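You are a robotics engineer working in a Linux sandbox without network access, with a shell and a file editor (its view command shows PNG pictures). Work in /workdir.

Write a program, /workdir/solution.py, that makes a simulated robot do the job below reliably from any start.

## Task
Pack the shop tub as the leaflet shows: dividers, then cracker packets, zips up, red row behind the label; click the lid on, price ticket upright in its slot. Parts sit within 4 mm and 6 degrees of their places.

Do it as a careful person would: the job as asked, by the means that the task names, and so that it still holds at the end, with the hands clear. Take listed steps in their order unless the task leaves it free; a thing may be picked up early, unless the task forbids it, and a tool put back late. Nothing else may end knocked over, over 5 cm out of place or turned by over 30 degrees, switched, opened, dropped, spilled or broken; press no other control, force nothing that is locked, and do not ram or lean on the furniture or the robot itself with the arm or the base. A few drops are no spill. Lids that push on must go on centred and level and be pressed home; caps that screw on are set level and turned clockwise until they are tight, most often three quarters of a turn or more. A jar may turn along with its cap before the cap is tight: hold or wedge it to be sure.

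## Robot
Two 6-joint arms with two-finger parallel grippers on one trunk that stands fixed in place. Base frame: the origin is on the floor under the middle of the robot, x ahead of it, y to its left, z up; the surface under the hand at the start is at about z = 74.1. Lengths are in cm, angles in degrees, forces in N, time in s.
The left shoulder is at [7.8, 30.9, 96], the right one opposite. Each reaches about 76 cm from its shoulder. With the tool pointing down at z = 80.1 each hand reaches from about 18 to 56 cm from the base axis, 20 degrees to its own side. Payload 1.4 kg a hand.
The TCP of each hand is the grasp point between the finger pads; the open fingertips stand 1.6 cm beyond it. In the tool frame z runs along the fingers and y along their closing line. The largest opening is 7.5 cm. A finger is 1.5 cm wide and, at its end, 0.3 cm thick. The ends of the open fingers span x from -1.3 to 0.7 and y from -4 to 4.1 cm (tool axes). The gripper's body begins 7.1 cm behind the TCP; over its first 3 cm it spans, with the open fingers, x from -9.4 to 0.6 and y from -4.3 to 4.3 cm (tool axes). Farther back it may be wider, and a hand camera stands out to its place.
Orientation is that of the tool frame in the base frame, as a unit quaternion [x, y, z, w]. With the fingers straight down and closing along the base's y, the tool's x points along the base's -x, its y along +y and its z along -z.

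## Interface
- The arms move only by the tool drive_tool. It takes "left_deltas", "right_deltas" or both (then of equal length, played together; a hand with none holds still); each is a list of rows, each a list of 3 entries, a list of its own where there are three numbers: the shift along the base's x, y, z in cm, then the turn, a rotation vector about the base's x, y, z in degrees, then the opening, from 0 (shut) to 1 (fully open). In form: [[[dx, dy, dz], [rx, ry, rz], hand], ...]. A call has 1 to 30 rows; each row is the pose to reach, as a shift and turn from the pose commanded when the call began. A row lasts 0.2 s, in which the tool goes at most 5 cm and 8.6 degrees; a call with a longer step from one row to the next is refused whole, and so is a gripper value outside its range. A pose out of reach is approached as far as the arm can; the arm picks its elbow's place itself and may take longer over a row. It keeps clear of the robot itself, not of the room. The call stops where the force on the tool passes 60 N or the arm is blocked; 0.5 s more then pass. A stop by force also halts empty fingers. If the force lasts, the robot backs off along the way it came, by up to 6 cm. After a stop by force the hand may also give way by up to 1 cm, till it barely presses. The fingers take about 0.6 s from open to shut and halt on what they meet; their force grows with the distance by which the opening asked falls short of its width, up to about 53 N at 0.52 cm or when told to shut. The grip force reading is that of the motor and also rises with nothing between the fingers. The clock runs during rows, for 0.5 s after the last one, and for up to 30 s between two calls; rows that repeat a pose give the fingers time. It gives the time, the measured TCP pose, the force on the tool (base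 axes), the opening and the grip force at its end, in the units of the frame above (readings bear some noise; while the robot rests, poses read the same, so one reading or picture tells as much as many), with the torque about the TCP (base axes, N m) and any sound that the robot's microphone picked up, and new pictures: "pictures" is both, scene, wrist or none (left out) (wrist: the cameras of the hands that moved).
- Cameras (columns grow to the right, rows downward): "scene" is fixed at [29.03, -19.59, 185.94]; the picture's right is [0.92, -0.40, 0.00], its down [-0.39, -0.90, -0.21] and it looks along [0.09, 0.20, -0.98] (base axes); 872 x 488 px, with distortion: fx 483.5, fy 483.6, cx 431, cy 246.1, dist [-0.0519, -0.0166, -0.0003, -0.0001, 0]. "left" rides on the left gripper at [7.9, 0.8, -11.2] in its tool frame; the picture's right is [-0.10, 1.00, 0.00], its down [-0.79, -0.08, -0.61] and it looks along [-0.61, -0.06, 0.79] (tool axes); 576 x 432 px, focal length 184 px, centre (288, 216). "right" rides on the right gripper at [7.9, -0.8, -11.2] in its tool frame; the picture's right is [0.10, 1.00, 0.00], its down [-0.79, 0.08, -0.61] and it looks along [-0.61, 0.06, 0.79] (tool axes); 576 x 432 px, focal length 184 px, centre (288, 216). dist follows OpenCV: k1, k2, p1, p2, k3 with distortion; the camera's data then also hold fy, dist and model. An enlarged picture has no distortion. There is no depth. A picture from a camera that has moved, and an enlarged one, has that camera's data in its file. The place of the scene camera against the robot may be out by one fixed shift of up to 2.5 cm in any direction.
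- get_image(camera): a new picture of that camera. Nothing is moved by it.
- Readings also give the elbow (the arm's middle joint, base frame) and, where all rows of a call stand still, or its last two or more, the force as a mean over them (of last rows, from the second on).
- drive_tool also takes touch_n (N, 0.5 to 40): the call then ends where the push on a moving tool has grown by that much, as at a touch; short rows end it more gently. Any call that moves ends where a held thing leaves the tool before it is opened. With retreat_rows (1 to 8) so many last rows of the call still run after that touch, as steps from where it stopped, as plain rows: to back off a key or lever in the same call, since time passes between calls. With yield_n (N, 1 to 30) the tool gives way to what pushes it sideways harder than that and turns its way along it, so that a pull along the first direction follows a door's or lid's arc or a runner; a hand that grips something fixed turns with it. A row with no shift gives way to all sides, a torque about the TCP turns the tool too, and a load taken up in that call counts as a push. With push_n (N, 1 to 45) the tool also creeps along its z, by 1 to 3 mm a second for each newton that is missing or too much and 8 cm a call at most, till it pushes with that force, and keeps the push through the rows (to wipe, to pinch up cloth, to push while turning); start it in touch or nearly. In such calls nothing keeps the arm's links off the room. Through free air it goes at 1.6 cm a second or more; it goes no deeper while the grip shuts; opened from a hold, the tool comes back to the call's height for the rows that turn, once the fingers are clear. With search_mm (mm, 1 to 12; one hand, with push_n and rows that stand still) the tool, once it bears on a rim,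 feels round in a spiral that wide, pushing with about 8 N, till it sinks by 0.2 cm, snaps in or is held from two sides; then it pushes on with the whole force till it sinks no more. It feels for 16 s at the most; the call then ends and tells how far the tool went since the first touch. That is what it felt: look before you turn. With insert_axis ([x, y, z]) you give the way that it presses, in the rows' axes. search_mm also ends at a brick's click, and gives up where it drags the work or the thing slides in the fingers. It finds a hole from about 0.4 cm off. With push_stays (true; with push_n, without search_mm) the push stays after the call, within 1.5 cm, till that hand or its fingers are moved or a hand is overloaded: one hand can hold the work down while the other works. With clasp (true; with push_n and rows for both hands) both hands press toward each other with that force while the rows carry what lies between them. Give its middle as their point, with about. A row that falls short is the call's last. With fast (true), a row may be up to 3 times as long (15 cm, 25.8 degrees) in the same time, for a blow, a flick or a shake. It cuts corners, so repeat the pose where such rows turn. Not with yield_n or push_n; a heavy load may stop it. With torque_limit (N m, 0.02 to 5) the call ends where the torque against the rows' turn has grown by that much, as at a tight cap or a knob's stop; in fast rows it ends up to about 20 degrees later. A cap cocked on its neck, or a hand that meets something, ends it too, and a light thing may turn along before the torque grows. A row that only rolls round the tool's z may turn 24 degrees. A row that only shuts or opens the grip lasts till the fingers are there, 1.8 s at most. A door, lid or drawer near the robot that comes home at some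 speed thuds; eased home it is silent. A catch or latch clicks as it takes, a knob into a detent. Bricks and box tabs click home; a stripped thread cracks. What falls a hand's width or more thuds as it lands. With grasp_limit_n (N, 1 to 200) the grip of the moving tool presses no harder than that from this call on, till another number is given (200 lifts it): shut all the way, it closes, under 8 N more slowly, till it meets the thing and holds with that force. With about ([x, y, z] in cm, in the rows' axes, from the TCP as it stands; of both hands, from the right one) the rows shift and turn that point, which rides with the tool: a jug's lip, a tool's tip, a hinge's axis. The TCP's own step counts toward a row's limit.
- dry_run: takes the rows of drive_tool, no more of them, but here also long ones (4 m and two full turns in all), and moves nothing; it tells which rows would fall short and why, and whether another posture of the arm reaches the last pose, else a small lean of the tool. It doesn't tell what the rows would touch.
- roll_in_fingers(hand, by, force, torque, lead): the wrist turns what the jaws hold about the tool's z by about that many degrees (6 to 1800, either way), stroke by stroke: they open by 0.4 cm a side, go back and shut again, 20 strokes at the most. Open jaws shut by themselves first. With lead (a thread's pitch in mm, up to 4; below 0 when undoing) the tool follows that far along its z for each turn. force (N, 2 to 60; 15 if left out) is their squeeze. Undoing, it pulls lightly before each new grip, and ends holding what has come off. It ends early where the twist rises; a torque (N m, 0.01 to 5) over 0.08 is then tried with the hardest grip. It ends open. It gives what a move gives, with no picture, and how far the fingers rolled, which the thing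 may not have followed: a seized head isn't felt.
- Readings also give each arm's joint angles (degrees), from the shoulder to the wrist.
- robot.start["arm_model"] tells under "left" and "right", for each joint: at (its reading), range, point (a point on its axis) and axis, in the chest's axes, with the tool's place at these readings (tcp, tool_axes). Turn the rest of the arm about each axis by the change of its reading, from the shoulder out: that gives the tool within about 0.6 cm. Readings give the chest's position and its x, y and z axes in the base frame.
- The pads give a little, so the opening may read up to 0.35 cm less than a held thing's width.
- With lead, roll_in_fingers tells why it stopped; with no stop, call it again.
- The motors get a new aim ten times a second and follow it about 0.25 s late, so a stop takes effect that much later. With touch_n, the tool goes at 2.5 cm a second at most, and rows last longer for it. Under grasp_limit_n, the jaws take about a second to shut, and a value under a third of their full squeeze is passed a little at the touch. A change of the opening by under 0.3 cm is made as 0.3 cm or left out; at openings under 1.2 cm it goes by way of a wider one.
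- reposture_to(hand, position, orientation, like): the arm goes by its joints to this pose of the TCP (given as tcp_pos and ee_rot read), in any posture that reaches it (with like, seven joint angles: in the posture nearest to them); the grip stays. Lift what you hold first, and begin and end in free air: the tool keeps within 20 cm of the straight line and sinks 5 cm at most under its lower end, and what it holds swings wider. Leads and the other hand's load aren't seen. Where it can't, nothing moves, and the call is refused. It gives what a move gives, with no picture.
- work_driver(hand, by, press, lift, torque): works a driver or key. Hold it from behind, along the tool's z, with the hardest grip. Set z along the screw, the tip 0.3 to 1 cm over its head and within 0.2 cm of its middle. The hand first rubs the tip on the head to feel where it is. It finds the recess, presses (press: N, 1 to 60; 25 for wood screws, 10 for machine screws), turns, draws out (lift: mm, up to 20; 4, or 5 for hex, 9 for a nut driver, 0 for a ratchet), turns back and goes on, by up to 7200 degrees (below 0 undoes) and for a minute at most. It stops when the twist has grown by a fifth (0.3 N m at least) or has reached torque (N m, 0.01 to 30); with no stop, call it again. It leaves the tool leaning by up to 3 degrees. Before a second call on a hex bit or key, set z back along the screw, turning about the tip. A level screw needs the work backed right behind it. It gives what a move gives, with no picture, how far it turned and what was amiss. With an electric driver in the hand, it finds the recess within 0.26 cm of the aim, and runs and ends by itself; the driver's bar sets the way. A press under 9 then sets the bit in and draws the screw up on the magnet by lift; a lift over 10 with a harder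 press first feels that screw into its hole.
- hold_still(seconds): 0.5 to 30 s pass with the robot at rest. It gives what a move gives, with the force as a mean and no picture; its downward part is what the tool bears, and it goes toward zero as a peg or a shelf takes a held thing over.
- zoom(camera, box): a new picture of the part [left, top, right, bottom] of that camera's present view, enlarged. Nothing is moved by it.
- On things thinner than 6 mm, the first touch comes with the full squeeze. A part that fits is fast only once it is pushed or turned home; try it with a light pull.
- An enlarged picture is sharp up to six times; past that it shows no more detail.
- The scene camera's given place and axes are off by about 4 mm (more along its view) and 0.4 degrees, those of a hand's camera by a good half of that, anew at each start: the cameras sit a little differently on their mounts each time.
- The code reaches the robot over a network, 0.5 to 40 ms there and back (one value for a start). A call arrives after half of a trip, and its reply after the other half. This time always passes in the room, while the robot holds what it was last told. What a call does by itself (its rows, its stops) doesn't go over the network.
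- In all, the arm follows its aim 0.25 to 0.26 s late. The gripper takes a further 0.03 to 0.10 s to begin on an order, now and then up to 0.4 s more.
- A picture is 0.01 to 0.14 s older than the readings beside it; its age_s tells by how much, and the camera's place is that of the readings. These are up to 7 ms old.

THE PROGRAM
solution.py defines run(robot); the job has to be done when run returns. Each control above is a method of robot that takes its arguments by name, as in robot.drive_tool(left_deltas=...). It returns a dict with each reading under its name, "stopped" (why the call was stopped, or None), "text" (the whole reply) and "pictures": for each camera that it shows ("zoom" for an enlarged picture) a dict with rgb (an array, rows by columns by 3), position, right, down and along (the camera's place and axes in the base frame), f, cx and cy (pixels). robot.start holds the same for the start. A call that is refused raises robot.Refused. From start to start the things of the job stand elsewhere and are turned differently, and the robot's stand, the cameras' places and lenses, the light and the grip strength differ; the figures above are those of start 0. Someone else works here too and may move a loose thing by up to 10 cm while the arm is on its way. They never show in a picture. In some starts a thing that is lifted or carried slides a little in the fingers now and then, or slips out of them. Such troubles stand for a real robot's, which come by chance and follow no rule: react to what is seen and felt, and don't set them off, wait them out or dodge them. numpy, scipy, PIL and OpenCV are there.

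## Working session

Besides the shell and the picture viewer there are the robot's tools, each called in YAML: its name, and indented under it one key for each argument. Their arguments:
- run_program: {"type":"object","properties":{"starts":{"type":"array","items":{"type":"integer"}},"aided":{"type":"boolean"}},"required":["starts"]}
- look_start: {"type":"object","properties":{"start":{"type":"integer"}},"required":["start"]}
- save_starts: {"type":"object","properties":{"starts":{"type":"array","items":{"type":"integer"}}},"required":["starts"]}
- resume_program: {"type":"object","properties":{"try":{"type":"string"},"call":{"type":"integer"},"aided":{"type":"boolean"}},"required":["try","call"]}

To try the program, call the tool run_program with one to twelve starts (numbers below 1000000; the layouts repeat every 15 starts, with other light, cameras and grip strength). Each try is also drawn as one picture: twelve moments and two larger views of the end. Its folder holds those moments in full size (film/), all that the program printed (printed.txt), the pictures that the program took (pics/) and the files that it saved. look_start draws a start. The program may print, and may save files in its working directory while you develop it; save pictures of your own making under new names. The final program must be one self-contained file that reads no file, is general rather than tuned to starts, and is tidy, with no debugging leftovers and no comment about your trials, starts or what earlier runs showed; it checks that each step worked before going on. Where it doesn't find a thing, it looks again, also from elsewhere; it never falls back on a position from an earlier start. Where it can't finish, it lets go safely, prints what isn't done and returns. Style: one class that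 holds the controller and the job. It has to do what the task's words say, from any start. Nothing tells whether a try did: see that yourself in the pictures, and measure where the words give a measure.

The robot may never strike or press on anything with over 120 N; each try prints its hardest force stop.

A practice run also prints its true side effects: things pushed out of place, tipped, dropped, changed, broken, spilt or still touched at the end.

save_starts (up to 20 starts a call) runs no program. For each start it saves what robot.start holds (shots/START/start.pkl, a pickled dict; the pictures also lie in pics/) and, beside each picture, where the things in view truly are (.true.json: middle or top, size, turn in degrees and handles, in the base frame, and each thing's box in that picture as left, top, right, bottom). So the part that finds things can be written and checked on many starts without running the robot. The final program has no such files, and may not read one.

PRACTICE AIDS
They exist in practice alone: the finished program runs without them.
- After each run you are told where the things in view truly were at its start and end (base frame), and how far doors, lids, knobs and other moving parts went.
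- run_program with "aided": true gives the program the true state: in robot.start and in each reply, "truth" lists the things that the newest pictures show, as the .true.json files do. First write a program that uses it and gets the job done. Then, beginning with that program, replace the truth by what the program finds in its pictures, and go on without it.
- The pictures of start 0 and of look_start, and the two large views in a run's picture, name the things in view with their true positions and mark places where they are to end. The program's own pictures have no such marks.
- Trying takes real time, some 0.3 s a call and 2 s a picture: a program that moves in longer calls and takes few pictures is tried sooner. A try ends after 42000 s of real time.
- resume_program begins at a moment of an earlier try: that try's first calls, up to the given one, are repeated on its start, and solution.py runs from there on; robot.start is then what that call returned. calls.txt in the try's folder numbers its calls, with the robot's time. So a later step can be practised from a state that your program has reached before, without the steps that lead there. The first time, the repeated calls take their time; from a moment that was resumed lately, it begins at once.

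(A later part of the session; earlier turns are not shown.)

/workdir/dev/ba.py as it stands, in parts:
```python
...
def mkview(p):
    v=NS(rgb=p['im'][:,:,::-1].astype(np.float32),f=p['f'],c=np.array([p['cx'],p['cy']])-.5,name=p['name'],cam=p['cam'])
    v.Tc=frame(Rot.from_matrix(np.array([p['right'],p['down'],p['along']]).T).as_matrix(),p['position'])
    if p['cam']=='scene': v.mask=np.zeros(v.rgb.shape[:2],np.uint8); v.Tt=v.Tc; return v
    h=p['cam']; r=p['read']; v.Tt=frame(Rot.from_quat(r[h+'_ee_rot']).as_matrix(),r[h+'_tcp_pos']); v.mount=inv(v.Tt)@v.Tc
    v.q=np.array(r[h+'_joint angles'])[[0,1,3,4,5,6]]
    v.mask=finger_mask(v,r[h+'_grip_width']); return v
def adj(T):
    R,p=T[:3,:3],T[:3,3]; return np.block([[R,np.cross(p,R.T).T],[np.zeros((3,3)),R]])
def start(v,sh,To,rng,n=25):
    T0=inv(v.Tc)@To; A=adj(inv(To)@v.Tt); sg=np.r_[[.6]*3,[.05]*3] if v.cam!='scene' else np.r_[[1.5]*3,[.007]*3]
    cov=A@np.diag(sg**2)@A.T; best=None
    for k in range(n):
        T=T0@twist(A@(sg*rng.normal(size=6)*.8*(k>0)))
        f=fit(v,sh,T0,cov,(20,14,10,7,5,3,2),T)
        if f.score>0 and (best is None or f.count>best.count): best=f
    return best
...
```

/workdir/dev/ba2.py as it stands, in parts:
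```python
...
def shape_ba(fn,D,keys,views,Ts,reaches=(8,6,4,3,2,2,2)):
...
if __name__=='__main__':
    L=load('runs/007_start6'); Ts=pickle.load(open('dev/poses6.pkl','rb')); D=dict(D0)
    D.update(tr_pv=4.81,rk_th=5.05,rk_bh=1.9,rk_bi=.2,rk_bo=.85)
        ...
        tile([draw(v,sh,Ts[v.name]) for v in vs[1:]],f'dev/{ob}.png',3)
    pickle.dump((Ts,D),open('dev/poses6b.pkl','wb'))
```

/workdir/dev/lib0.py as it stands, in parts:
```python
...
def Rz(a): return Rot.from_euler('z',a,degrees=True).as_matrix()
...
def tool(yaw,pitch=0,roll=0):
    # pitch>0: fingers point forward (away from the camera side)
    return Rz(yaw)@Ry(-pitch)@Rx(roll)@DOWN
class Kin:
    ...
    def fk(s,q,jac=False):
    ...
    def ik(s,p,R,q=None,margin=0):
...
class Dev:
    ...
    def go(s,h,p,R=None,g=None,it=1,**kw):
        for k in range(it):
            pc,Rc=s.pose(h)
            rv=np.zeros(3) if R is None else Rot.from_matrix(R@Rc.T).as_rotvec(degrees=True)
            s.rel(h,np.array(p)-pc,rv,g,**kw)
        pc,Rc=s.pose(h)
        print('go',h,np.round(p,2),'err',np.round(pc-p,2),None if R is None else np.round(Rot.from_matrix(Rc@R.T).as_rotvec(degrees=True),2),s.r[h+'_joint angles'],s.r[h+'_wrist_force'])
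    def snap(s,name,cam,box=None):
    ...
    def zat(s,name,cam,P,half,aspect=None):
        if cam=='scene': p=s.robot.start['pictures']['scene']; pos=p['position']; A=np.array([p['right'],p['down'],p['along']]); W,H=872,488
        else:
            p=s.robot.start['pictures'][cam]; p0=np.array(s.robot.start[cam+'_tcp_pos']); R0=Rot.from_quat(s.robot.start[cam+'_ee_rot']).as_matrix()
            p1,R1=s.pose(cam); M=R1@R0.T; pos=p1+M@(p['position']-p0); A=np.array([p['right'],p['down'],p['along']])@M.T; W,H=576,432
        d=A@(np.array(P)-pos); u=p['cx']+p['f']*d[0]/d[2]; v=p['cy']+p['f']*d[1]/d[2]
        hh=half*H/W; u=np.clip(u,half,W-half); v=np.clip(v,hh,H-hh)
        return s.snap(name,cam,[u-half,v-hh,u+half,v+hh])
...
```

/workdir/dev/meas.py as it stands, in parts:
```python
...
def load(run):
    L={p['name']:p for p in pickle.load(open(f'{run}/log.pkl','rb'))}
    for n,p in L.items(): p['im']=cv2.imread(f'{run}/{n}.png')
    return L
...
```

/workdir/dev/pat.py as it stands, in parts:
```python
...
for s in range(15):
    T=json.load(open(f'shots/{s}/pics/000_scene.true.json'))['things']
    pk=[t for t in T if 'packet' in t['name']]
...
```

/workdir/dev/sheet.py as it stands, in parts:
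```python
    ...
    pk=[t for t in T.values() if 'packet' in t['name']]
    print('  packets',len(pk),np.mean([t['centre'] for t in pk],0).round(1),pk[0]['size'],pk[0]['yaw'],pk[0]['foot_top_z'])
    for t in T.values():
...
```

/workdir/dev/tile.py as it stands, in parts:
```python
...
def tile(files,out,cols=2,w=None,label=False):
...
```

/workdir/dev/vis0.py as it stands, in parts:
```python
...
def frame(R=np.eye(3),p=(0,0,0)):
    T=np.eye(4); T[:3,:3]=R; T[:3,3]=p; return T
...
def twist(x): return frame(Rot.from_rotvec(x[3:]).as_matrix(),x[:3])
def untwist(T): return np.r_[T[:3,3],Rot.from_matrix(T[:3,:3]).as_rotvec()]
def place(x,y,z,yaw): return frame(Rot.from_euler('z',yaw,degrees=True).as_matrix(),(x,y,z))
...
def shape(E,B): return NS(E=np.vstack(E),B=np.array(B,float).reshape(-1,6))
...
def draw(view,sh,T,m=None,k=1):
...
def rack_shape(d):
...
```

View /workdir/dev/a.png

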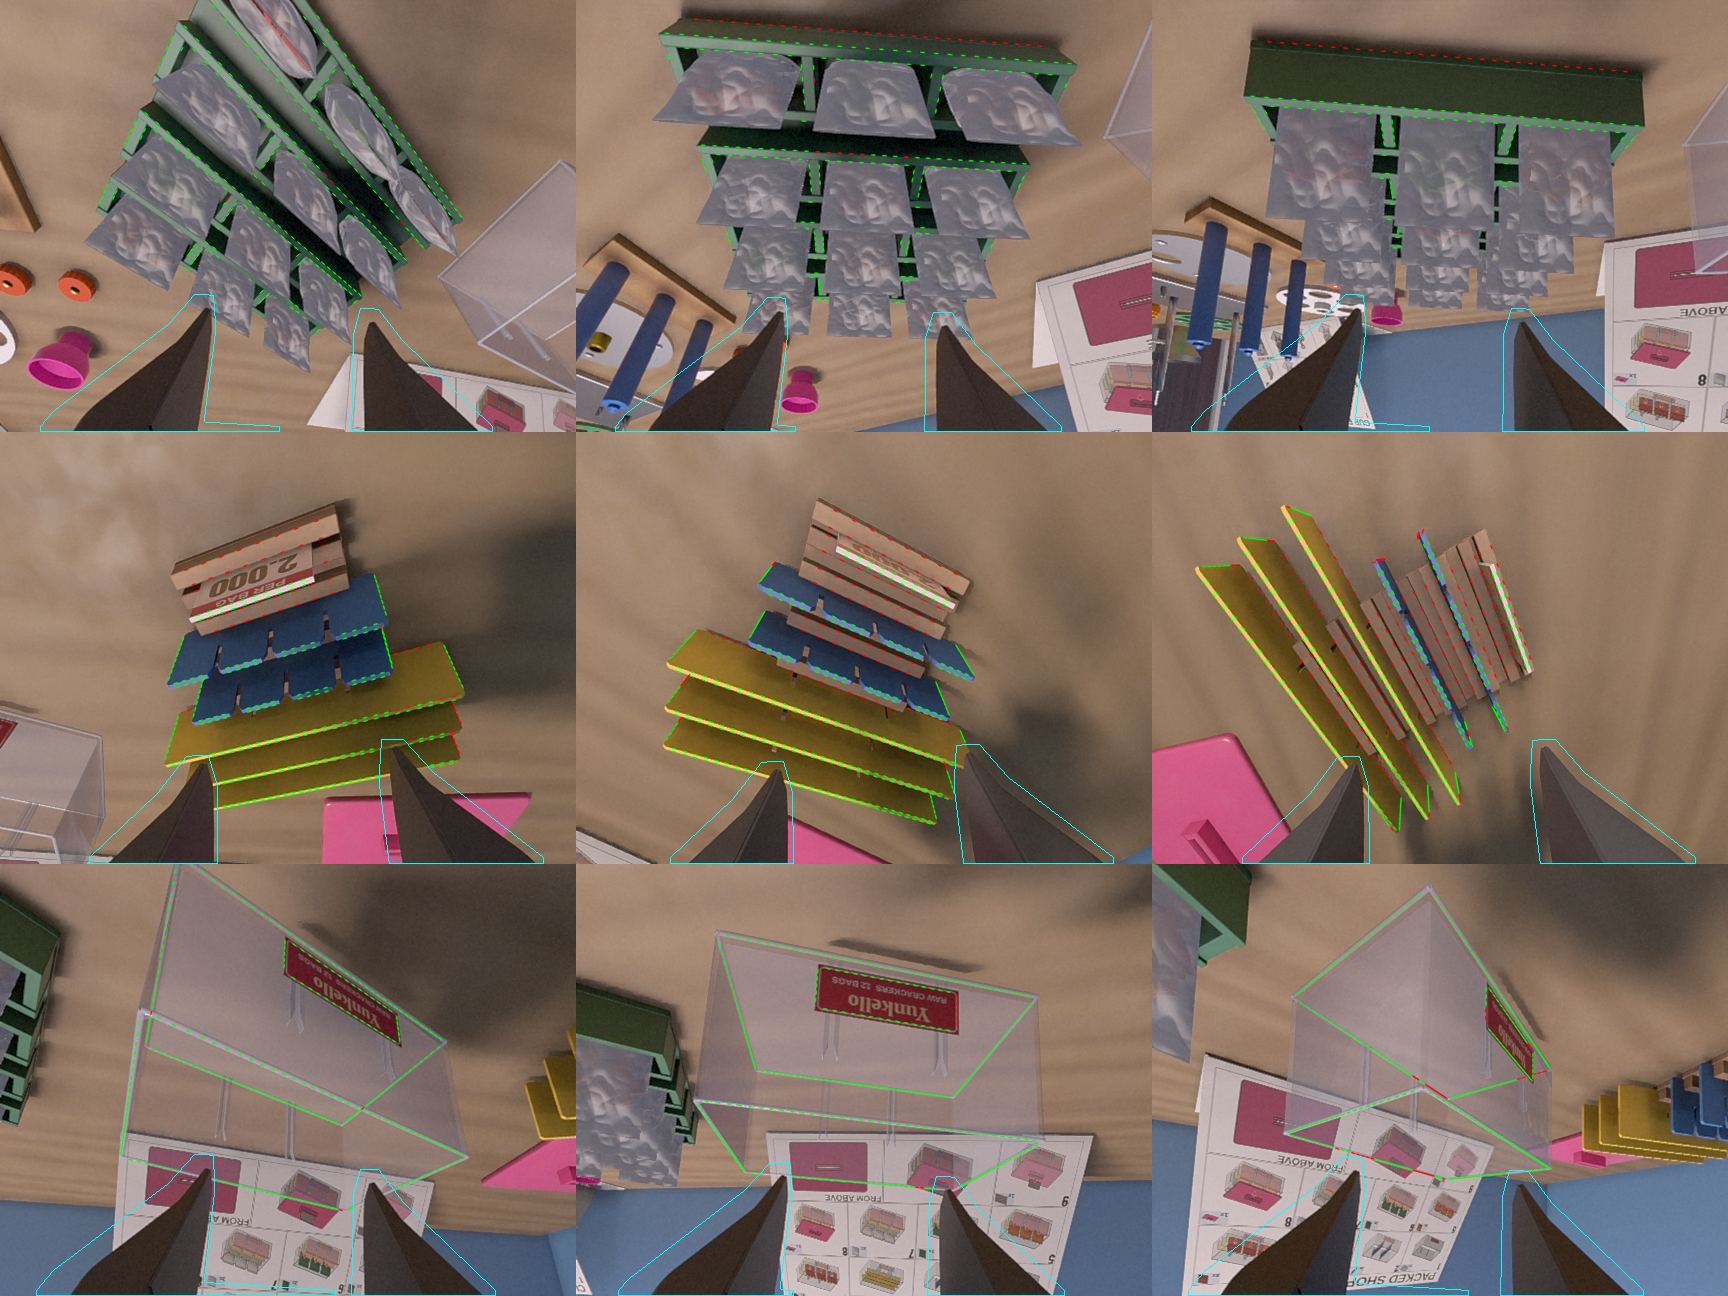

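```bash
cd /workdir; cat > dev/t.py <<'E'
from ba2 import *
import json
rows=[]
for s in range(15):
    T=json.load(open(f'shots/{s}/pics/000_scene.true.json'))['things']
    pk=[t for t in T if 'packet' in t['name']]
    P=np.array([t['centre'][:2] for t in pk]); sc=np.sqrt(((P-P.mean(0))**2).sum(1).mean()/(6.85**2*2/3+4.81**2*1.25))
    z=T[0]['foot_top_z'][0]
    rows.append(np.r_[T[0]['size'],pk[0]['size'],T[13]['size'],T[15]['size'][0],np.linalg.norm(np.subtract(T[15]['centre'],T[13]['centre']))/2,pk[0]['foot_top_z'][0]-z,pk[0]['foot_top_z'][1]-z,T[13]['foot_top_z'][0]-z,T[13]['foot_top_z'][1]-z]/sc)
    if s==6: s6=sc
print(np.mean(rows,0).round(3),s6)
L=load('runs/007_start6'); Ts,D=pickle.load(open('dev/poses6b.pkl','rb'))
st=pickle.load(open('shots/6/start.pkl','rb'))
bad=['rack1','rack11','tubl0','tubl2']
OB={'tray':(52.15,-32.64,74.76,-129),'rack':(53.1,21.0,74.76,-78),'tub':(58,-6,74.76,-117)}
for h in ('left','right'):
    K=Kin(st,h); vs=[mkview(p) for n,p in L.items() if p['cam']==h and n in Ts and n not in bad]
    mount=vs[0].mount
    for v in vs:
        v.ob=[o for o in OB if o in v.name][0]; v.J=K.fk(v.q,True)[2]; v.Tt=v.Tc@inv(mount)
        p=v.Tt[:3,3]; v.F=K.fk(v.q); v.tau=(v.J[:3].T@np.array([0,0,-1.]))/40
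    def res(x,mode):
        out=[]
        for v in vs:
            dq=np.radians(x[:6]+(x[21:27]*v.tau if mode>0 else 0))
            p1,R1=K.fk(v.q+np.degrees(dq)); Tt=v.Tt@inv(frame(v.F[1],v.F[0]))@frame(R1,p1)
            Tt=Tt@twist(np.r_[x[6:9],np.radians(x[9:12])])
            o=np.array(OB[v.ob])+(np.r_[x[12:14],x[18],x[14]] if v.ob!='tub' else np.r_[x[15:17],x[18],x[17]])
            T=Ts[v.name].copy(); T[:3,3]*=s6*(1+x[19 if v.ob!='tub' else 20]/100)
            out.append(untwist(inv(Tt)@place(*o)@inv(T)@inv(mount))*np.r_[1,1,1,57.3,57.3,57.3])
        return np.array(out)
    sg=np.r_[[3]*6,[.3]*3,[.4]*3,.05,.05,.3,.05,.05,.3,.05,.7,.7,[3]*6]
    for mode in (0,1):
        r=least_squares(lambda x:np.r_[(res(x,mode)/np.r_[.1,.1,.1,.25,.25,.25]).ravel(),x/sg],np.zeros(27))
        print(h,mode,r.x.round(2),'rms',np.sqrt((res(r.x,mode)**2).mean(0)).round(2))
    for v,e in zip(vs,res(r.x,1)): print('  ',v.name,e.round(2),v.q)
E
python3 dev/t.py
```

```text
[18.875 11.963  9.639  5.393  2.029  8.483 11.231  0.202  5.299 18.169
  2.499  0.585  9.048  0.585  5.878] 1.003356439483655
left 0 [-1.07  2.88 -3.57  5.   -2.37  0.33  0.18 -0.01 -0.91 -0.1   0.12 -0.
 -0.33  0.03  0.43  0.04 -0.04  0.81  0.02  0.6   0.75  0.    0.    0.
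  0.    0.    0.  ] rms [0.25 0.39 0.27 0.25 0.31 0.28]
left 1 [-1.09  6.28 -9.38  6.13 -2.33  0.3   0.14 -0.01 -0.55 -0.05 -0.11 -0.
 -0.14  0.    0.43  0.01 -0.03  0.8  -0.01 -0.24 -0.24 -0.   -2.33  5.92
 -1.81 -1.25 -0.19] rms [0.16 0.37 0.12 0.29 0.32 0.28]
   rack0 [-0.01  0.15 -0.03  0.06 -0.16 -0.15] [12.3 31.9 85.2 43.2 93.9 11.4]
   rack2 [-0.15 -0.12 -0.03 -0.15  0.22  0.12] [10.1 45.9 60.5 66.7 98.2 49.4]
   rack3 [ 0.07 -0.21 -0.02 -0.39  0.08  0.08] [ 3.9 44.9 60.6 74.7 90.  84.1]
   rack4 [ 0.18 -0.17 -0.18 -0.09  0.15  0.46] [ 13.2  48.2  52.3  82.8 103.3 113.9]
   rack5 [ 0.13  0.05  0.09  0.1  -0.21 -0.04] [  3.5  20.2 102.   37.1  88.4  52.2]
   rack6 [-0.05 -0.05  0.05  0.07  0.17 -0.21] [ 1.3 37.4 65.2 66.9 75.1  1.2]
   rack7 [ 0.17  0.14 -0.09  0.21 -0.23 -0.4 ] [ 10.4  34.   82.3  46.8  80.1 -27.9]
   rack8 [-0.37 -0.29 -0.11  0.53 -0.23  0.39] [ 19.8  55.7  47.5  76.7  89.9 -58.4]
   rack9 [ 0.14  0.11 -0.03  0.05  0.05 -0.06] [ 15.6  45.7  64.9  68.6  80.4 -84. ]
   rack10 [ 0.11  0.31  0.26 -0.11 -0.44 -0.39] [ 19.4   5.2 112.2  32.5  99.8  -1.1]
   tubl1 [-0.21 -0.77  0.16  0.29  0.84  0.37] [ 29.3  58.6  36.9  53.8  73.1 -26. ]
   tubl3 [-0.    0.85 -0.14 -0.6  -0.28 -0.19] [ 31.6  24.  103.6   2.6  83.4  -5. ]
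right 0 [-0.89  0.63 -0.23  0.57 -1.61  2.2   0.14 -0.13 -0.26 -0.2   0.14  0.06
 -0.12  0.02 -0.28  0.08  0.03  0.06  0.   -0.31  0.02  0.    0.    0.
  0.    0.    0.  ] rms [0.11 0.08 0.08 0.27 0.19 0.13]
right 1 [-0.89 -0.34 -2.6   1.1  -1.58  2.27  0.17 -0.14 -0.16 -0.2   0.11  0.06
 -0.05  0.01 -0.34  0.03  0.01  0.02 -0.01  0.16 -0.52  0.    0.94  2.52
 -0.88  0.19  0.32] rms [0.07 0.08 0.04 0.22 0.2  0.11]
   tray0 [-0.01  0.1  -0.05 -0.14  0.04 -0.06] [-2.8 45.6 53.9 70.1 89.9 -2.5]
   tray1 [ 0.01 -0.09  0.04 -0.13  0.15  0.08] [ -0.9  32.6  76.4  55.1 101.7  36.2]
   tray2 [ 0.01 -0.1   0.   -0.2   0.41 -0.1 ] [ 15.4   9.6 116.9  23.5 125.3  44.7]
   tray3 [-0.08  0.02 -0.07 -0.23  0.11  0.03] [-4.9 46.2 52.6 78.1 99.8 74.6]
   tray4 [ 0.07  0.08 -0.    0.21 -0.26 -0.04] [-11.3  42.2  61.4  76.9  90.2  98.8]
   tray5 [ 0.02 -0.11 -0.02 -0.03  0.08  0.24] [ -2.7  47.9  49.9  73.5  86.1 -21.8]
   tray6 [-0.11  0.06  0.07 -0.15  0.19  0.06] [ -7.3  35.8  71.1  62.4  72.8 -57.1]
   tray7 [ 0.07  0.02 -0.02  0.23  0.14  0.12] [ -1.6  45.9  53.2  80.7  79.8 -91.3]
   tray8 [ 0.01 -0.05  0.06  0.01 -0.24  0.12] [ -1.2   5.  113.5  28.8  88.3 -27.2]
   tray9 [-0.13  0.12 -0.   -0.46  0.08 -0.01] [ -4.7   3.9 123.1  13.   87.1  -3.4]
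   tubr0 [-0.01  0.1  -0.03  0.41 -0.08 -0.09] [24.8 55.  43.2 56.8 90.3  0.2]
   tubr1 [ 0.01 -0.06 -0.02  0.08 -0.23 -0.06] [ 29.9  41.4  70.3  37.4 106.2  25. ]
   tubr2 [ 0.15 -0.01  0.06  0.05 -0.33 -0.21] [ 38.9  39.9  74.7  37.7 127.3  49.3]
   tubr3 [ 0.01 -0.1  -0.02  0.26 -0.03 -0.06] [ 24.7  17.  116.5  -3.6  90.2   0. ]
```

```bash
cd /workdir; cat > dev/t.py <<'E'
from ba2 import *
s6=1.00336
L=load('runs/007_start6'); Ts,D=pickle.load(open('dev/poses6b.pkl','rb'))
st=pickle.load(open('shots/6/start.pkl','rb'))
bad=['rack1','rack11','tubl0','tubl2']
OB={'tray':(52.15,-32.64,74.76,-129),'rack':(53.1,21.0,74.76,-78),'tub':(58,-6,74.76,-117)}
for h in ('left','right'):
    K=Kin(st,h); vs=[mkview(p) for n,p in L.items() if p['cam']==h and n in Ts and n not in bad]
    mount=vs[0].mount
    for v in vs:
        v.ob=[o for o in OB if o in v.name][0]; v.J=K.fk(v.q,True)[2]; v.Tt=v.Tc@inv(mount)
        p=v.Tt[:3,3]; v.F=K.fk(v.q); v.tau=(v.J[:3].T@np.array([0,0,-1.]))/40
    def res(x,mode):
        out=[]
        for v in vs:
            p1,R1=K.fk(v.q+x[:6]+x[27:33]*v.tau*(mode==1)); dp=v.J[:3]@np.radians(x[21:27])
            Tt=frame(R1@v.F[1].T@v.Tt[:3,:3],v.Tt[:3,3]+dp+x[33:36]*(mode==2))
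            Tt=Tt@twist(np.r_[x[6:9],np.radians(x[9:12])])
            o=np.array(OB[v.ob])+(np.r_[x[12:14],x[18],x[14]] if v.ob!='tub' else np.r_[x[15:17],x[18],x[17]])
            T=Ts[v.name].copy(); T[:3,3]*=s6*(1+x[19 if v.ob!='tub' else 20]/100)
            out.append(untwist(inv(Tt)@place(*o)@inv(T)@inv(mount))*np.r_[1,1,1,57.3,57.3,57.3])
        return np.array(out)
    sg=np.r_[[3]*6,[.3]*3,[.4]*3,.05,.05,.3,.05,.05,.3,.05,.7,.7,[2]*6,[3]*6,[1]*3]
    for mode in (1,2,0):
        r=least_squares(lambda x:np.r_[(res(x,mode)/np.r_[.1,.1,.1,.25,.25,.25]).ravel(),x/sg],np.zeros(36))
        x=r.x.round(2); print(h,mode,'rot',x[:6],'pos',x[21:27],'mount',x[6:12],'ob',x[12:21],x[27:],'\n    rms',np.sqrt((res(r.x,mode)**2).mean(0)).round(2))
    for v,e in zip(vs,res(r.x,0)): print('  ',v.name,e.round(2),v.q)
E
python3 dev/t.py
```

```text
left 1 rot [-1.48  1.05  1.05  1.05 -2.42 -0.01] pos [-0.51  1.55 -1.95  3.34 -0.61  0.98] mount [ 0.24 -0.01 -0.62 -0.04 -0.04 -0.  ] ob [-0.27  0.05  0.49  0.08 -0.1   0.89  0.05  0.22  0.74] [-0.    0.16  1.74 -0.07  0.18 -0.22  0.    0.    0.  ] 
    rms [0.23 0.39 0.25 0.2  0.2  0.29]
left 2 rot [-1.06  1.5   1.5   1.5  -2.39  0.  ] pos [ 1.93 -0.05 -1.73  6.36 -1.81  0.45] mount [ 0.03 -0.03 -0.46 -0.03  0.02 -0.  ] ob [ 0.01  0.05  0.06 -0.02 -0.05  0.6   0.   -1.07  0.07] [-0.   -0.    0.   -0.    0.    0.    2.01  1.97 -1.19] 
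    rms [0.14 0.3  0.06 0.23 0.28 0.29]
left 0 rot [-1.42  1.5   1.5   1.5  -2.4   0.05] pos [-0.51  1.56 -1.96  3.34 -0.61  0.98] mount [ 0.24 -0.01 -0.64 -0.04  0.02 -0.  ] ob [-0.27  0.05  0.5   0.08 -0.1   0.89  0.05  0.27  0.77] [0. 0. 0. 0. 0. 0. 0. 0. 0.] 
    rms [0.23 0.39 0.25 0.22 0.28 0.28]
   rack0 [-0.12  0.14  0.11  0.02 -0.21 -0.14] [12.3 31.9 85.2 43.2 93.9 11.4]
   rack2 [-0.2  -0.08 -0.17  0.08 -0.17  0.09] [10.1 45.9 60.5 66.7 98.2 49.4]
   rack3 [ 0.05 -0.22 -0.3  -0.08 -0.04  0.11] [ 3.9 44.9 60.6 74.7 90.  84.1]
   rack4 [ 0.08  0.01 -0.28  0.3   0.09  0.4 ] [ 13.2  48.2  52.3  82.8 103.3 113.9]
   rack5 [ 0.05 -0.03  0.23 -0.18 -0.   -0.07] [  3.5  20.2 102.   37.1  88.4  52.2]
   rack6 [-0.22 -0.11 -0.18  0.14 -0.02 -0.17] [ 1.3 37.4 65.2 66.9 75.1  1.2]
   rack7 [ 0.02  0.2  -0.02  0.23 -0.31 -0.41] [ 10.4  34.   82.3  46.8  80.1 -27.9]
   rack8 [-0.4  -0.36 -0.2  -0.08 -0.5   0.44] [ 19.8  55.7  47.5  76.7  89.9 -58.4]
   rack9 [ 0.    0.19 -0.09 -0.25  0.02  0.02] [ 15.6  45.7  64.9  68.6  80.4 -84. ]
   rack10 [ 0.2   0.18  0.61 -0.14  0.33 -0.28] [ 19.4   5.2 112.2  32.5  99.8  -1.1]
   tubl1 [ 0.01 -0.84 -0.02  0.35  0.58  0.38] [ 29.3  58.6  36.9  53.8  73.1 -26. ]
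   tubl3 [ 0.55  0.91  0.24 -0.42  0.25 -0.37] [ 31.6  24.  103.6   2.6  83.4  -5. ]
right 1 rot [-0.87 -0.05 -0.05 -0.05 -1.57  2.29] pos [-1.08  0.83 -0.47  0.81 -2.18  0.09] mount [ 0.12  0.03 -0.31 -0.2   0.11  0.04] ob [-0.13  0.03 -0.34  0.07  0.02  0.02 -0.   -0.31 -0.12] [-0.    0.68  0.36  0.7   0.54  0.4   0.    0.    0.  ] 
    rms [0.1  0.08 0.07 0.23 0.17 0.12]
right 2 rot [-0.73  0.31  0.31  0.31 -1.59  2.22] pos [-0.22  0.93 -0.22  1.2  -2.04  0.21] mount [ 0.11  0.06 -0.25 -0.21  0.16  0.04] ob [-0.01  0.02 -0.11  0.   -0.02  0.23 -0.   -0.35 -0.09] [-0.    0.   -0.    0.    0.   -0.    0.4  -0.67  0.29] 
    rms [0.06 0.08 0.05 0.26 0.19 0.13]
right 0 rot [-0.94  0.31  0.31  0.31 -1.59  2.22] pos [-1.08  0.83 -0.47  0.81 -2.17  0.1 ] mount [ 0.12  0.03 -0.31 -0.21  0.16  0.04] ob [-0.13  0.03 -0.33  0.07  0.02  0.02 -0.01 -0.3  -0.11] [0. 0. 0. 0. 0. 0. 0. 0. 0.] 
    rms [0.1  0.08 0.07 0.26 0.19 0.13]
   tray0 [-0.05  0.11 -0.12 -0.14 -0.15 -0.05] [-2.8 45.6 53.9 70.1 89.9 -2.5]
   tray1 [-0.05 -0.08  0.03 -0.18  0.06  0.1 ] [ -0.9  32.6  76.4  55.1 101.7  36.2]
   tray2 [-0.14 -0.1   0.03 -0.31  0.32 -0.03] [ 15.4   9.6 116.9  23.5 125.3  44.7]
   tray3 [-0.1   0.04 -0.12 -0.36  0.02  0.05] [-4.9 46.2 52.6 78.1 99.8 74.6]
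   tray4 [ 0.08  0.1  -0.02  0.08 -0.32 -0.03] [-11.3  42.2  61.4  76.9  90.2  98.8]
   tray5 [-0.02 -0.1  -0.09  0.02 -0.12  0.23] [ -2.7  47.9  49.9  73.5  86.1 -21.8]
   tray6 [-0.17  0.06  0.06 -0.09  0.1   0.05] [ -7.3  35.8  71.1  62.4  72.8 -57.1]
   tray7 [ 0.04  0.   -0.09  0.35  0.08  0.1 ] [ -1.6  45.9  53.2  80.7  79.8 -91.3]
   tray8 [ 0.04 -0.06  0.13 -0.02 -0.27  0.15] [ -1.2   5.  113.5  28.8  88.3 -27.2]
   tray9 [-0.08  0.11  0.1  -0.48  0.1   0.01] [ -4.7   3.9 123.1  13.   87.1  -3.4]
   tubr0 [ 0.04  0.11  0.01  0.4   0.18 -0.07] [24.8 55.  43.2 56.8 90.3  0.2]
   tubr1 [ 0.11 -0.07  0.03  0.22  0.05 -0.14] [ 29.9  41.4  70.3  37.4 106.2  25. ]
   tubr2 [ 0.16 -0.    0.03  0.19 -0.22 -0.35] [ 38.9  39.9  74.7  37.7 127.3  49.3]
   tubr3 [ 0.16 -0.13 -0.01  0.24  0.24 -0.02] [ 24.7  17.  116.5  -3.6  90.2   0. ]
```

```bash
cd /workdir; cat > dev/e1.py <<'E'
def run(robot):
    D=Dev(robot)
    T=robot.start['truth']
    rack=np.array(T[14]['centre'])
    D.go('right',[25,-45,100],tool(0))
    rng=np.random.default_rng(2); n=0; K=Kin(robot.start,'left')
    D.go('left',[35,25,98],tool(0))
    while n<70:
        p=np.array([rng.uniform(28,56),rng.uniform(0,42),rng.uniform(88,102)]); R=tool(rng.uniform(-110,90),rng.uniform(-10,40),rng.uniform(-20,20))
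        if p[0]>45 and p[1]<10 and p[2]<92: continue
        c=p+R@[7.9,.8,-11.2]; d=R.T@(rack-c)
        if c[2]<97 or abs(np.degrees(np.arctan2(-d[0],d[2]))-5)>20 or abs(d[1]/d[2])>.65 or np.linalg.norm(d)>33 or d[2]<0: continue
        q,e=K.ik(p,R,margin=5)
        if e>.1 or q[2]<25: continue
        D.go('left',p,R); D.zat(f'rack{n}','left',rack,150); n+=1
    p=np.array([48,20,90.]); R=tool(-60,0)
    for k,d in enumerate([(0,0,3),(0,0,-3),(3,0,0),(-3,0,0),(0,3,0),(0,-3,0),(0,0,3),(0,0,0,8),(0,0,0,-8)]):
        D.go('left',p+d[:3],R if len(d)==3 else Rz(d[3])@R); D.go('left',p,R); D.zat(f'rackb{k}','left',rack,150)
E
cat dev/lib0.py dev/e1.py | sed "s/^        print('go'/        if 0: print('go'/" > solution.py
```

```text
(no output)
```

run_program:
  starts: [6]
  aided: true

```text
start 6: the program ran to its end; ended at 186 s after 169 calls; force stops 0; side effects: none; picture: runs/008_start6/film.png
truly, at the start (base frame, cm): shop tub middle [58.0, -6.0, 79.6], turned -117.0 degrees; red cracker packet middle [50.3, -31.1, 79.6], turned -129.0 degrees; red cracker packet middle [62.1, -31.9, 79.6], turned -129.0 degrees; red cracker packet middle [42.2, -33.4, 79.6], turned -129.0 degrees; orange cracker packet middle [50.9, -22.7, 79.6], turned -129.0 degrees; orange cracker packet middle [53.4, -42.5, 79.6], turned -129.0 degrees; orange cracker packet middle [54.0, -34.2, 79.6], turned -129.0 degrees; green cracker packet middle [58.4, -28.9, 79.6], turned -129.0 degrees; green cracker packet middle [46.5, -28.1, 79.6], turned -129.0 degrees; green cracker packet middle [49.7, -39.5, 79.6], turned -129.0 degrees; white cracker packet middle [57.8, -37.2, 79.6], turned -129.0 degrees; white cracker packet middle [54.6, -25.8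, 79.6], turned -129.0 degrees; white cracker packet middle [45.9, -36.4, 79.6], turned -129.0 degrees; short divider middle [48.2, 20.0, 78.0], turned -78.0 degrees; short divider middle [50.7, 20.5, 78.0], turned -78.0 degrees; long divider middle [53.1, 21.0, 78.0], turned -78.0 degrees
truly, at the end (base frame, cm): shop tub middle [58.0, -6.0, 79.6], turned -117.0 degrees; red cracker packet middle [50.3, -31.1, 79.6], turned -129.0 degrees; red cracker packet middle [62.1, -31.9, 79.6], turned -129.0 degrees; red cracker packet middle [42.2, -33.4, 79.6], turned -129.0 degrees; orange cracker packet middle [50.9, -22.7, 79.6], turned -129.0 degrees; orange cracker packet middle [53.4, -42.5, 79.6], turned -129.0 degrees; orange cracker packet middle [54.0, -34.2, 79.6], turned -129.0 degrees; green cracker packet middle [58.4, -28.9, 79.6], turned -129.0 degrees; green cracker packet middle [46.5, -28.1, 79.6], turned -129.0 degrees; green cracker packet middle [49.7, -39.5, 79.6], turned -129.0 degrees; white cracker packet middle [57.8, -37.2, 79.6], turned -129.0 degrees; white cracker packet middle [54.6, -25.8, 79.6], turned -129.0 degrees; white cracker packet middle [45.9, -36.4, 79.6], turned -129.0 degrees; short divider middle [48.2, 20.0, 78.0], turned -78.0 degrees; short divider middle [50.7, 20.5, 78.0], turned -78.0 degrees; long divider middle [53.1, 21.0, 78.0], turned -78.0 degrees
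```

```bash
cd /workdir; cat > dev/t2.py <<'E'
from ba2 import *
s6=1.00336
L=load('runs/008_start6'); _,D=pickle.load(open('dev/poses6b.pkl','rb'))
for k in 'rk_p rk_L rk_S rk_tv'.split(): D[k]*=2.5/2.517
st=pickle.load(open('shots/6/start.pkl','rb')); K=Kin(st,'left'); sh=rack_shape(D); rng=np.random.default_rng(0)
To=place(53.1,21.0,74.76,-78); Ts={}; vs=[]
for n,p in L.items():
    v=mkview(p); v.F=K.fk(v.q); p1,R1=K.fk(v.q+[-1.4,1.5,1.5,1.5,-2.4,0]); Tc=v.Tc; Tt=v.Tt
    v.Tt=frame(R1@v.F[1].T@v.Tt[:3,:3],v.Tt[:3,3]); v.Tc=v.Tt@v.mount
    T0=inv(v.Tc)@To; A=adj(inv(To)@v.Tt); sg=np.r_[[.5]*3,[.008]*3]; cov=A@np.diag(sg**2)@A.T; best=None
    for k in range(6):
        f=fit(v,sh,T0,cov,(14,10,7,5,3,2),T0@twist(A@(sg*rng.normal(size=6)*(k>0))))
        if f.score>0 and (best is None or f.count>best.count): best=f
    v.Tc,v.Tt=Tc,Tt
    print(round(best.score,2),end=' ')
    if best.score>.6: Ts[n]=best.T; vs.append(v)
D=shape_ba(rack_shape,D,'rk_L rk_t rk_S rk_b rk_th rk_tt rk_tv rk_bh rk_bi rk_bo'.split(),vs,Ts,(3,2,2,2)); sh=rack_shape(D); out=[]
for v in vs:
    f=fit(v,sh,Ts[v.name],np.diag([1,1,1,.01,.01,.01]),(5,3,2)); out.append(dict(name=v.name,T=f.T,H=f.H,q=v.q,Tc=v.Tc,Tt=v.Tt,score=f.score))
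pickle.dump((out,D),open('dev/poses8.pkl','wb'))
E
python3 dev/t2.py; cat > dev/t.py <<'E'
from ba2 import *
s6=1.00336
out,D=pickle.load(open('dev/poses8.pkl','rb')); vs=[NS(**o) for o in out]
st=pickle.load(open('shots/6/start.pkl','rb')); K=Kin(st,'left')
M=np.array([inv(v.Tt)@v.Tc for v in vs]); mount=frame(Rot.from_matrix(M[:,:3,:3]).mean().as_matrix(),M[:,:3,3].mean(0)); print('mount',mount.round(4),M[:,:3,3].std(0))
To=place(53.1,21.0,74.76,-78)
def links(q):
    Rs=Rot.from_rotvec(K.ax*np.radians(q-K.at)[:,None]).as_matrix(); R=np.eye(3); o=[R]
    for r in Rs: R=R@r; o.append(R)
    return o
Y=[];C=[]
for v in vs:
    v.Tt=v.Tc@inv(mount); T=v.T.copy(); T[:3,3]*=s6; Tm=To@inv(T)@inv(mount)
    v.y=np.r_[Tm[:3,3]-v.Tt[:3,3],Rot.from_matrix(Tm[:3,:3]@v.Tt[:3,:3].T).as_rotvec()]
    v.J=K.fk(v.q,True)[2]; v.L=links(v.q); v.tau=(v.J[:3].T@np.array([0,0,-1.]))/40
    A=adj(frame(To[:3,:3],To[:3,3]-v.Tt[:3,3])); v.C=A@np.linalg.inv(v.H)@A.T
    v.fk=K.fk(v.q)[0]-v.Tt[:3,3]
print('fk err',np.std([v.fk for v in vs],0).round(3),'meas sd',np.median([np.sqrt(np.diag(v.C)) for v in vs],0)*[1,1,1,57,57,57])
Z=np.zeros((3,3))
def design(v,terms):
    o=[];sg=[]
    def add(A,s): o.append(A); sg.extend([s]*A.shape[1])
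    d=v.Tt[:3,3]-To[:3,3]
    add(np.c_[np.r_[np.eye(3),Z],np.r_[np.cross(W,d),W]*.06,np.r_[v.Tc[:3,3]-To[:3,3],0,0,0]*.05],.1)
    add(np.r_[v.Tt[:3,:3],Z],.3); add(np.r_[np.cross(v.Tt[:3,:3].T,v.Tt[:3,3]-v.Tc[:3,3]).T,v.Tt[:3,:3]],.006)
    if 'q' in terms: add(v.J,.05)
    if 'rot' in terms: add(np.r_[v.J[:3]*0,v.J[3:]],.05)
    if 'pos' in terms: add(np.r_[v.J[:3],v.J[3:]*0],.05)
    if 'tau' in terms: add(v.J*v.tau,.03)
    for i in range(7):
        if f'l{i}' in terms: add(np.r_[v.L[i],Z],2.)
    if 'gain' in terms: add(v.J*np.radians(v.q-K.at),.01)
    return np.hstack(o),np.array(sg)
for terms in ['q','rot','rot pos','q tau','q l0','q l1','q l4','q l5','q l6','q l0 l1 l2 l3 l4 l5','q l0 l1 l2 l3 l4 l5 tau','q rot l0 l1 l2 l3 l4 l5 tau gain']:
    terms=terms.split(); H=0;g=0
    for v in vs:
        v.A,sg=design(v,terms); Wt=np.linalg.inv(v.C+np.diag(np.r_[[.08]*3,[.003]*3]**2)); H=H+v.A.T@Wt@v.A; g=g+v.A.T@Wt@v.y
    x=np.linalg.solve(H+np.diag(1/sg**2),g); r=np.array([v.y-v.A@x for v in vs])*[1,1,1,57.3,57.3,57.3]
    print(terms,np.sqrt((r**2).mean(0)).round(2),(x[11:17]*57.3).round(1),x[17:].round(2) if len(x)<24 else '')
for v,e in zip(vs,r):
    if 'b' in v.name: print(v.name,e.round(2),(v.y*[1,1,1,57.3,57.3,57.3]).round(2))
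E
python3 dev/t.py
```

```text
0.83 0.9 0.92 0.94 0.97 0.76 0.99 0.89 0.93 0.79 0.89 0.89 0.89 0.93 0.97 0.92 0.85 0.84 0.77 0.93 0.95 0.87 0.9 0.92 0.96 0.87 0.93 0.96 0.85 0.93 0.12 0.89 0.96 0.95 0.97 0.98 0.98 0.89 0.99 0.79 0.93 0.88 0.99 0.97 0.88 0.98 0.96 0.95 0.75 0.75 0.9 0.95 0.96 0.87 0.88 0.74 0.87 0.9 0.71 0.88 0.81 0.86 0.89 0.9 0.95 0.98 0.73 0.97 0.11 0.66 0.79 0.77 0.82 0.78 0.78 0.78 0.78 0.77 0.78 {'rk_L': (8.977, 0.005), 'rk_t': (0.128, 0.001), 'rk_S': (5.541, 0.004), 'rk_b': (0.706, 0.014), 'rk_th': (5.423, 0.007), 'rk_tt': (0.112, 0.001), 'rk_tv': (7.492, 0.002), 'rk_bh': (1.731, 0.012), 'rk_bi': (0.165, 0.004), 'rk_bo': (0.853, 0.003)}
mount [[-9.8100e-02 -7.8710e-01 -6.0900e-01  7.8614e+00]
 [ 9.9520e-01 -7.7600e-02 -6.0000e-02  8.3050e-01]
 [-1.0000e-04 -6.1190e-01  7.9090e-01 -1.1182e+01]
 [ 0.0000e+00  0.0000e+00  0.0000e+00  1.0000e+00]] [0.01685508 0.02010433 0.01669635]
fk err [0.022 0.023 0.026] meas sd [0.06041119 0.12072966 0.06678984 0.3752236  0.26677214 0.20375014]
['q'] [0.19 0.35 0.1  0.25 0.22 0.28] [-1.2  0.1 -0.2  4.4 -2.5  0.3] []
['rot'] [0.22 0.37 0.35 0.28 0.24 0.28] [-0.4  1.5  1.5  1.5 -2.6  0.4] []
['rot', 'pos'] [0.18 0.35 0.11 0.25 0.22 0.28] [-1.1  1.4  1.4  1.4 -2.5  0.3] [-0.02 -0.01  0.    0.06 -0.04  0.01]
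['q', 'tau'] [0.19 0.34 0.1  0.26 0.26 0.28] [-1.3  1.6 -2.4  4.6 -2.5  0.2] [ 0.   -0.01  0.03 -0.02 -0.01  0.02]
['q', 'l0'] [0.18 0.35 0.08 0.25 0.21 0.28] [-0.8 -0.3 -0.1  4.8 -2.5  0.3] [ 1.6   0.08 -0.39]
['q', 'l1'] [0.18 0.33 0.09 0.25 0.21 0.28] [-1.1 -0.4  0.5  4.2 -2.5  0.3] [ 0.65 -0.5   0.26]
['q', 'l4'] [0.19 0.34 0.11 0.25 0.22 0.28] [-1.2 -0.  -0.   4.3 -2.5  0.3] [ 0.22 -0.1   0.21]
['q', 'l5'] [0.19 0.35 0.1  0.25 0.21 0.28] [-1.3 -0.1  0.   4.4 -2.4  0.3] [ 0.09 -0.21  0.61]
['q', 'l6'] [0.19 0.35 0.1  0.25 0.22 0.28] [-1.3  0.1 -0.2  4.4 -2.5  0.3] [-0.1  -0.08  0.66]
['q', 'l0', 'l1', 'l2', 'l3', 'l4', 'l5'] [0.19 0.34 0.07 0.25 0.21 0.28] [-0.9  0.9  1.3  2.2 -2.5  0.3] 
['q', 'l0', 'l1', 'l2', 'l3', 'l4', 'l5', 'tau'] [0.19 0.34 0.07 0.25 0.2  0.28] [-0.9  0.6  1.   2.  -2.5  0.3] 
['q', 'rot', 'l0', 'l1', 'l2', 'l3', 'l4', 'l5', 'tau', 'gain'] [0.18 0.34 0.07 0.26 0.21 0.28] [-0.6 -0.1  0.   0.9 -1.9  0.4] 
rackb0 [ 0.08 -0.04 -0.02 -0.13  0.07 -0.16] [-0.21  0.48  0.31 -1.2   4.86  0.97]
rackb1 [ 0.04 -0.08  0.06 -0.06 -0.03 -0.12] [-0.26  0.44  0.39 -1.17  4.76  1.  ]
rackb2 [ 0.14 -0.04 -0.03  0.08  0.11 -0.07] [-0.11  0.45  0.4  -1.    4.88  1.16]
rackb3 [ 0.11 -0.11  0.05 -0.06 -0.15 -0.07] [-0.19  0.42  0.36 -1.15  4.65  1.02]
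rackb4 [ 0.09  0.    0.03 -0.03  0.06 -0.08] [-0.21  0.52  0.35 -1.13  4.85  1.03]
rackb5 [ 0.13  0.09 -0.03  0.07  0.12  0.13] [-0.16  0.61  0.31 -1.01  4.91  1.25]
rackb6 [ 0.04 -0.07  0.02 -0.02  0.08 -0.12] [-0.26  0.46  0.34 -1.1   4.87  0.99]
rackb7 [ 0.09  0.15  0.   -0.09  0.05  0.14] [-0.2   0.66  0.35 -1.17  4.85  1.28]
rackb8 [ 0.1  -0.02  0.02 -0.08 -0.06 -0.15] [-0.2   0.52  0.34 -1.16  4.73  0.95]
```

```bash
cd /workdir; cat >> dev/t.py <<'E'
print()
log=pickle.load(open('runs/008_start6/log.pkl','rb')); Q={p['name']:np.array(p['read']['left_joint angles'])[[0,1,3,4,5,6]] for p in log}; names=list(Q)
for terms in ['q','q l0','q tau','q l0 l1 l2 l3 l4 l5 tau']:
  for play in ([.3,0,0,0,0,0],[.3,.05,.05,.1,.3,.3]):
    H=0;g=0
    for v in vs:
        v.A,sg=design(v,terms.split()); v.P=np.diag(np.radians(play)**2); v.W=np.linalg.inv(v.C+np.diag(np.r_[[.03]*3,[.001]*3]**2)+v.J@v.P@v.J.T); H=H+v.A.T@v.W@v.A; g=g+v.A.T@v.W@v.y
    x=np.linalg.solve(H+np.diag(1/sg**2),g); b=np.array([v.P@v.J.T@v.W@(v.y-v.A@x) for v in vs])
    r=np.array([v.y-v.A@x-v.J@k for v,k in zip(vs,b)])*[1,1,1,57.3,57.3,57.3]
    print(terms,np.sqrt((r**2).mean(0)).round(2),(b.std(0)*57.3).round(2),(x[:5]).round(2),x[5:8].round(2),(x[11:17]*57.3).round(1),x[17:].round(2) if len(x)<24 else '')
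dq=np.array([Q[v.name]-Q[names[names.index(v.name)-1]] for v in vs])[:-9]; b=b[:-9]*57.3
for j in range(6): print(j,np.corrcoef(np.sign(dq[:,j]),b[:,j])[0,1].round(2),end='; ')
o=np.argsort(dq[:,0]); print(); print(' '.join(f'{a:.0f}:{c:.2f}' for a,c in zip(dq[o,0],b[o,0])))
E
python3 dev/t.py | tail -11
```

```text
q [0.18 0.26 0.08 0.25 0.24 0.32] [0.3 0.  0.  0.  0.  0. ] [ 1.48 -0.27 -0.15 -0.06 -0.36] [ 0.14 -0.11 -0.83] [-1.3 -0.1  0.2  4.2 -2.5  0.1] []
q [0.13 0.22 0.08 0.31 0.25 0.27] [0.22 0.03 0.04 0.13 0.18 0.22] [ 1.34 -0.23 -0.15 -0.08 -0.33] [ 0.14 -0.09 -0.7 ] [-1.3  0.1 -0.4  4.5 -2.6  0.1] []
q l0 [0.18 0.26 0.08 0.25 0.24 0.32] [0.3 0.  0.  0.  0.  0. ] [ 0.   -0.   -0.   -0.02 -0.32] [ 0.14 -0.12 -0.82] [-1.2 -0.2  0.1  4.4 -2.5  0.1] [ 1.57 -0.18 -0.26]
q l0 [0.13 0.23 0.07 0.32 0.24 0.28] [0.22 0.03 0.03 0.13 0.17 0.22] [ 0.   -0.   -0.   -0.   -0.22] [ 0.12 -0.1  -0.69] [-1.  -0.2 -0.3  4.9 -2.6  0.2] [ 1.61 -0.03 -0.52]
q tau [0.18 0.25 0.09 0.26 0.26 0.31] [0.29 0.   0.   0.   0.   0.  ] [ 1.18 -0.22 -0.03 -0.05 -0.33] [ 0.11 -0.1  -0.76] [-1.3  1.2 -1.8  4.4 -2.5  0. ] [ 0.   -0.01  0.03 -0.02 -0.01  0.06]
q tau [0.14 0.21 0.09 0.31 0.31 0.25] [0.22 0.03 0.03 0.12 0.17 0.24] [ 0.89 -0.15 -0.   -0.07 -0.24] [ 0.1  -0.08 -0.57] [-1.4  2.5 -3.4  4.7 -2.6  0. ] [ 0.   -0.02  0.04 -0.02 -0.01  0.01]
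q l0 l1 l2 l3 l4 l5 tau [0.18 0.26 0.08 0.26 0.26 0.31] [0.3 0.  0.  0.  0.  0. ] [ 0.01 -0.   -0.   -0.02 -0.02] [-0.07 -0.08 -0.05] [-1.2  0.7  0.7  1.9 -2.4  0. ] 
q l0 l1 l2 l3 l4 l5 tau [0.13 0.22 0.07 0.31 0.23 0.26] [0.21 0.02 0.03 0.13 0.17 0.22] [ 0.   -0.   -0.   -0.   -0.02] [-0.01 -0.07 -0.03] [-1.1  0.8  1.2  2.2 -2.5  0.1] 
0 -0.27; 1 -0.28; 2 0.22; 3 -0.01; 4 0.02; 5 -0.11; 
-30:-0.02 -29:-0.08 -23:-0.06 -22:0.29 -20:0.06 -20:0.14 -20:0.03 -17:-0.04 -16:0.09 -16:-0.05 -13:-0.14 -13:-0.16 -12:0.06 -12:-0.21 -12:0.04 -11:0.01 -11:0.05 -10:0.54 -10:-0.07 -9:-0.13 -9:-0.01 -8:-0.04 -7:-0.02 -7:0.01 -6:0.01 -6:-0.00 -6:0.67 -6:-0.18 -6:1.12 -5:0.02 -2:0.02 -1:0.05 -1:-0.02 -0:-0.00 1:-0.00 2:-0.22 3:-0.19 4:-0.12 4:-0.25 4:0.02 4:-0.05 5:-0.18 5:-0.21 6:-0.27 6:0.22 6:-0.17 7:0.01 8:-0.06 8:-0.20 8:-0.21 11:-0.11 11:-0.16 11:-0.16 12:0.35 12:-0.19 12:-0.27 14:-0.19 14:0.43 14:-0.04 15:-0.06 16:-0.03 18:0.07 19:-0.04 22:0.03 25:-0.09 31:-0.02 40:0.01 40:0.23
```

```bash
cd /workdir; cat >> dev/t.py <<'E'
print('=====')
H=0;g=0
for it in range(5):
    H=0;g=0
    for v in vs:
        v.A,sg=design(v,['q','l0']); v.W=np.linalg.inv(v.C+np.diag(np.r_[[.05]*3,[.002]*3]**2)); k=1 if it==0 else 1/(1+v.e/10)
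        H=H+k*v.A.T@v.W@v.A; g=g+k*v.A.T@v.W@v.y
    x=np.linalg.solve(H+np.diag(1/sg**2),g)
    for v in vs: v.r=v.y-v.A@x; v.e=v.r@v.W@v.r
r=np.array([v.r for v in vs])*[1,1,1,57.3,57.3,57.3]; print('mad',(1.48*np.median(np.abs(r),0)).round(2),x.round(3))
L=load('runs/008_start6'); ims=[]
for i in np.argsort([-v.e for v in vs])[:8]:
    v=vs[i]; print(v.name,round(v.score,2),r[i].round(2),L[v.name]['age_s']); ims.append(draw(mkview(L[v.name]),rack_shape(D),v.T))
tile(ims[:6],'dev/a.png',3)
E
python3 dev/t.py | sed -n '/=====/,$p'
```

```text
=====
mad [0.07 0.14 0.06 0.21 0.21 0.23] [ 4.00e-03  1.00e-03 -2.00e-03 -4.00e-03 -2.61e-01  4.80e-02 -9.70e-02
 -8.13e-01 -4.00e-03 -0.00e+00  0.00e+00 -1.30e-02 -8.00e-03 -2.00e-03
  8.60e-02 -4.40e-02  7.00e-03  1.72e+00  2.02e-01 -6.40e-01]
rack56 0.8 [-0.67 -1.03 -0.14  0.73  0.61 -0.68] 0.031
rack69 0.66 [ 1.01 -0.28 -0.04  0.12  0.25 -1.09] 0.028
rack10 0.89 [-0.59 -0.47  0.03 -0.44  0.08 -0.96] 0.035
rack5 0.78 [ 0.3  -1.43 -0.01  0.41 -0.24  0.43] 0.031
rack66 0.72 [ 0.41 -1.69 -0.06  0.78 -0.04  0.82] 0.026
rack49 0.76 [-0.22 -0.59  0.11  0.23  0.2  -0.29] 0.044
rack40 0.93 [-0.37 -0.26 -0.02  0.14 -0.05 -0.25] 0.037
rack60 0.79 [ 0.28 -1.26 -0.04  0.2  -0.23  0.33] 0.05
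```

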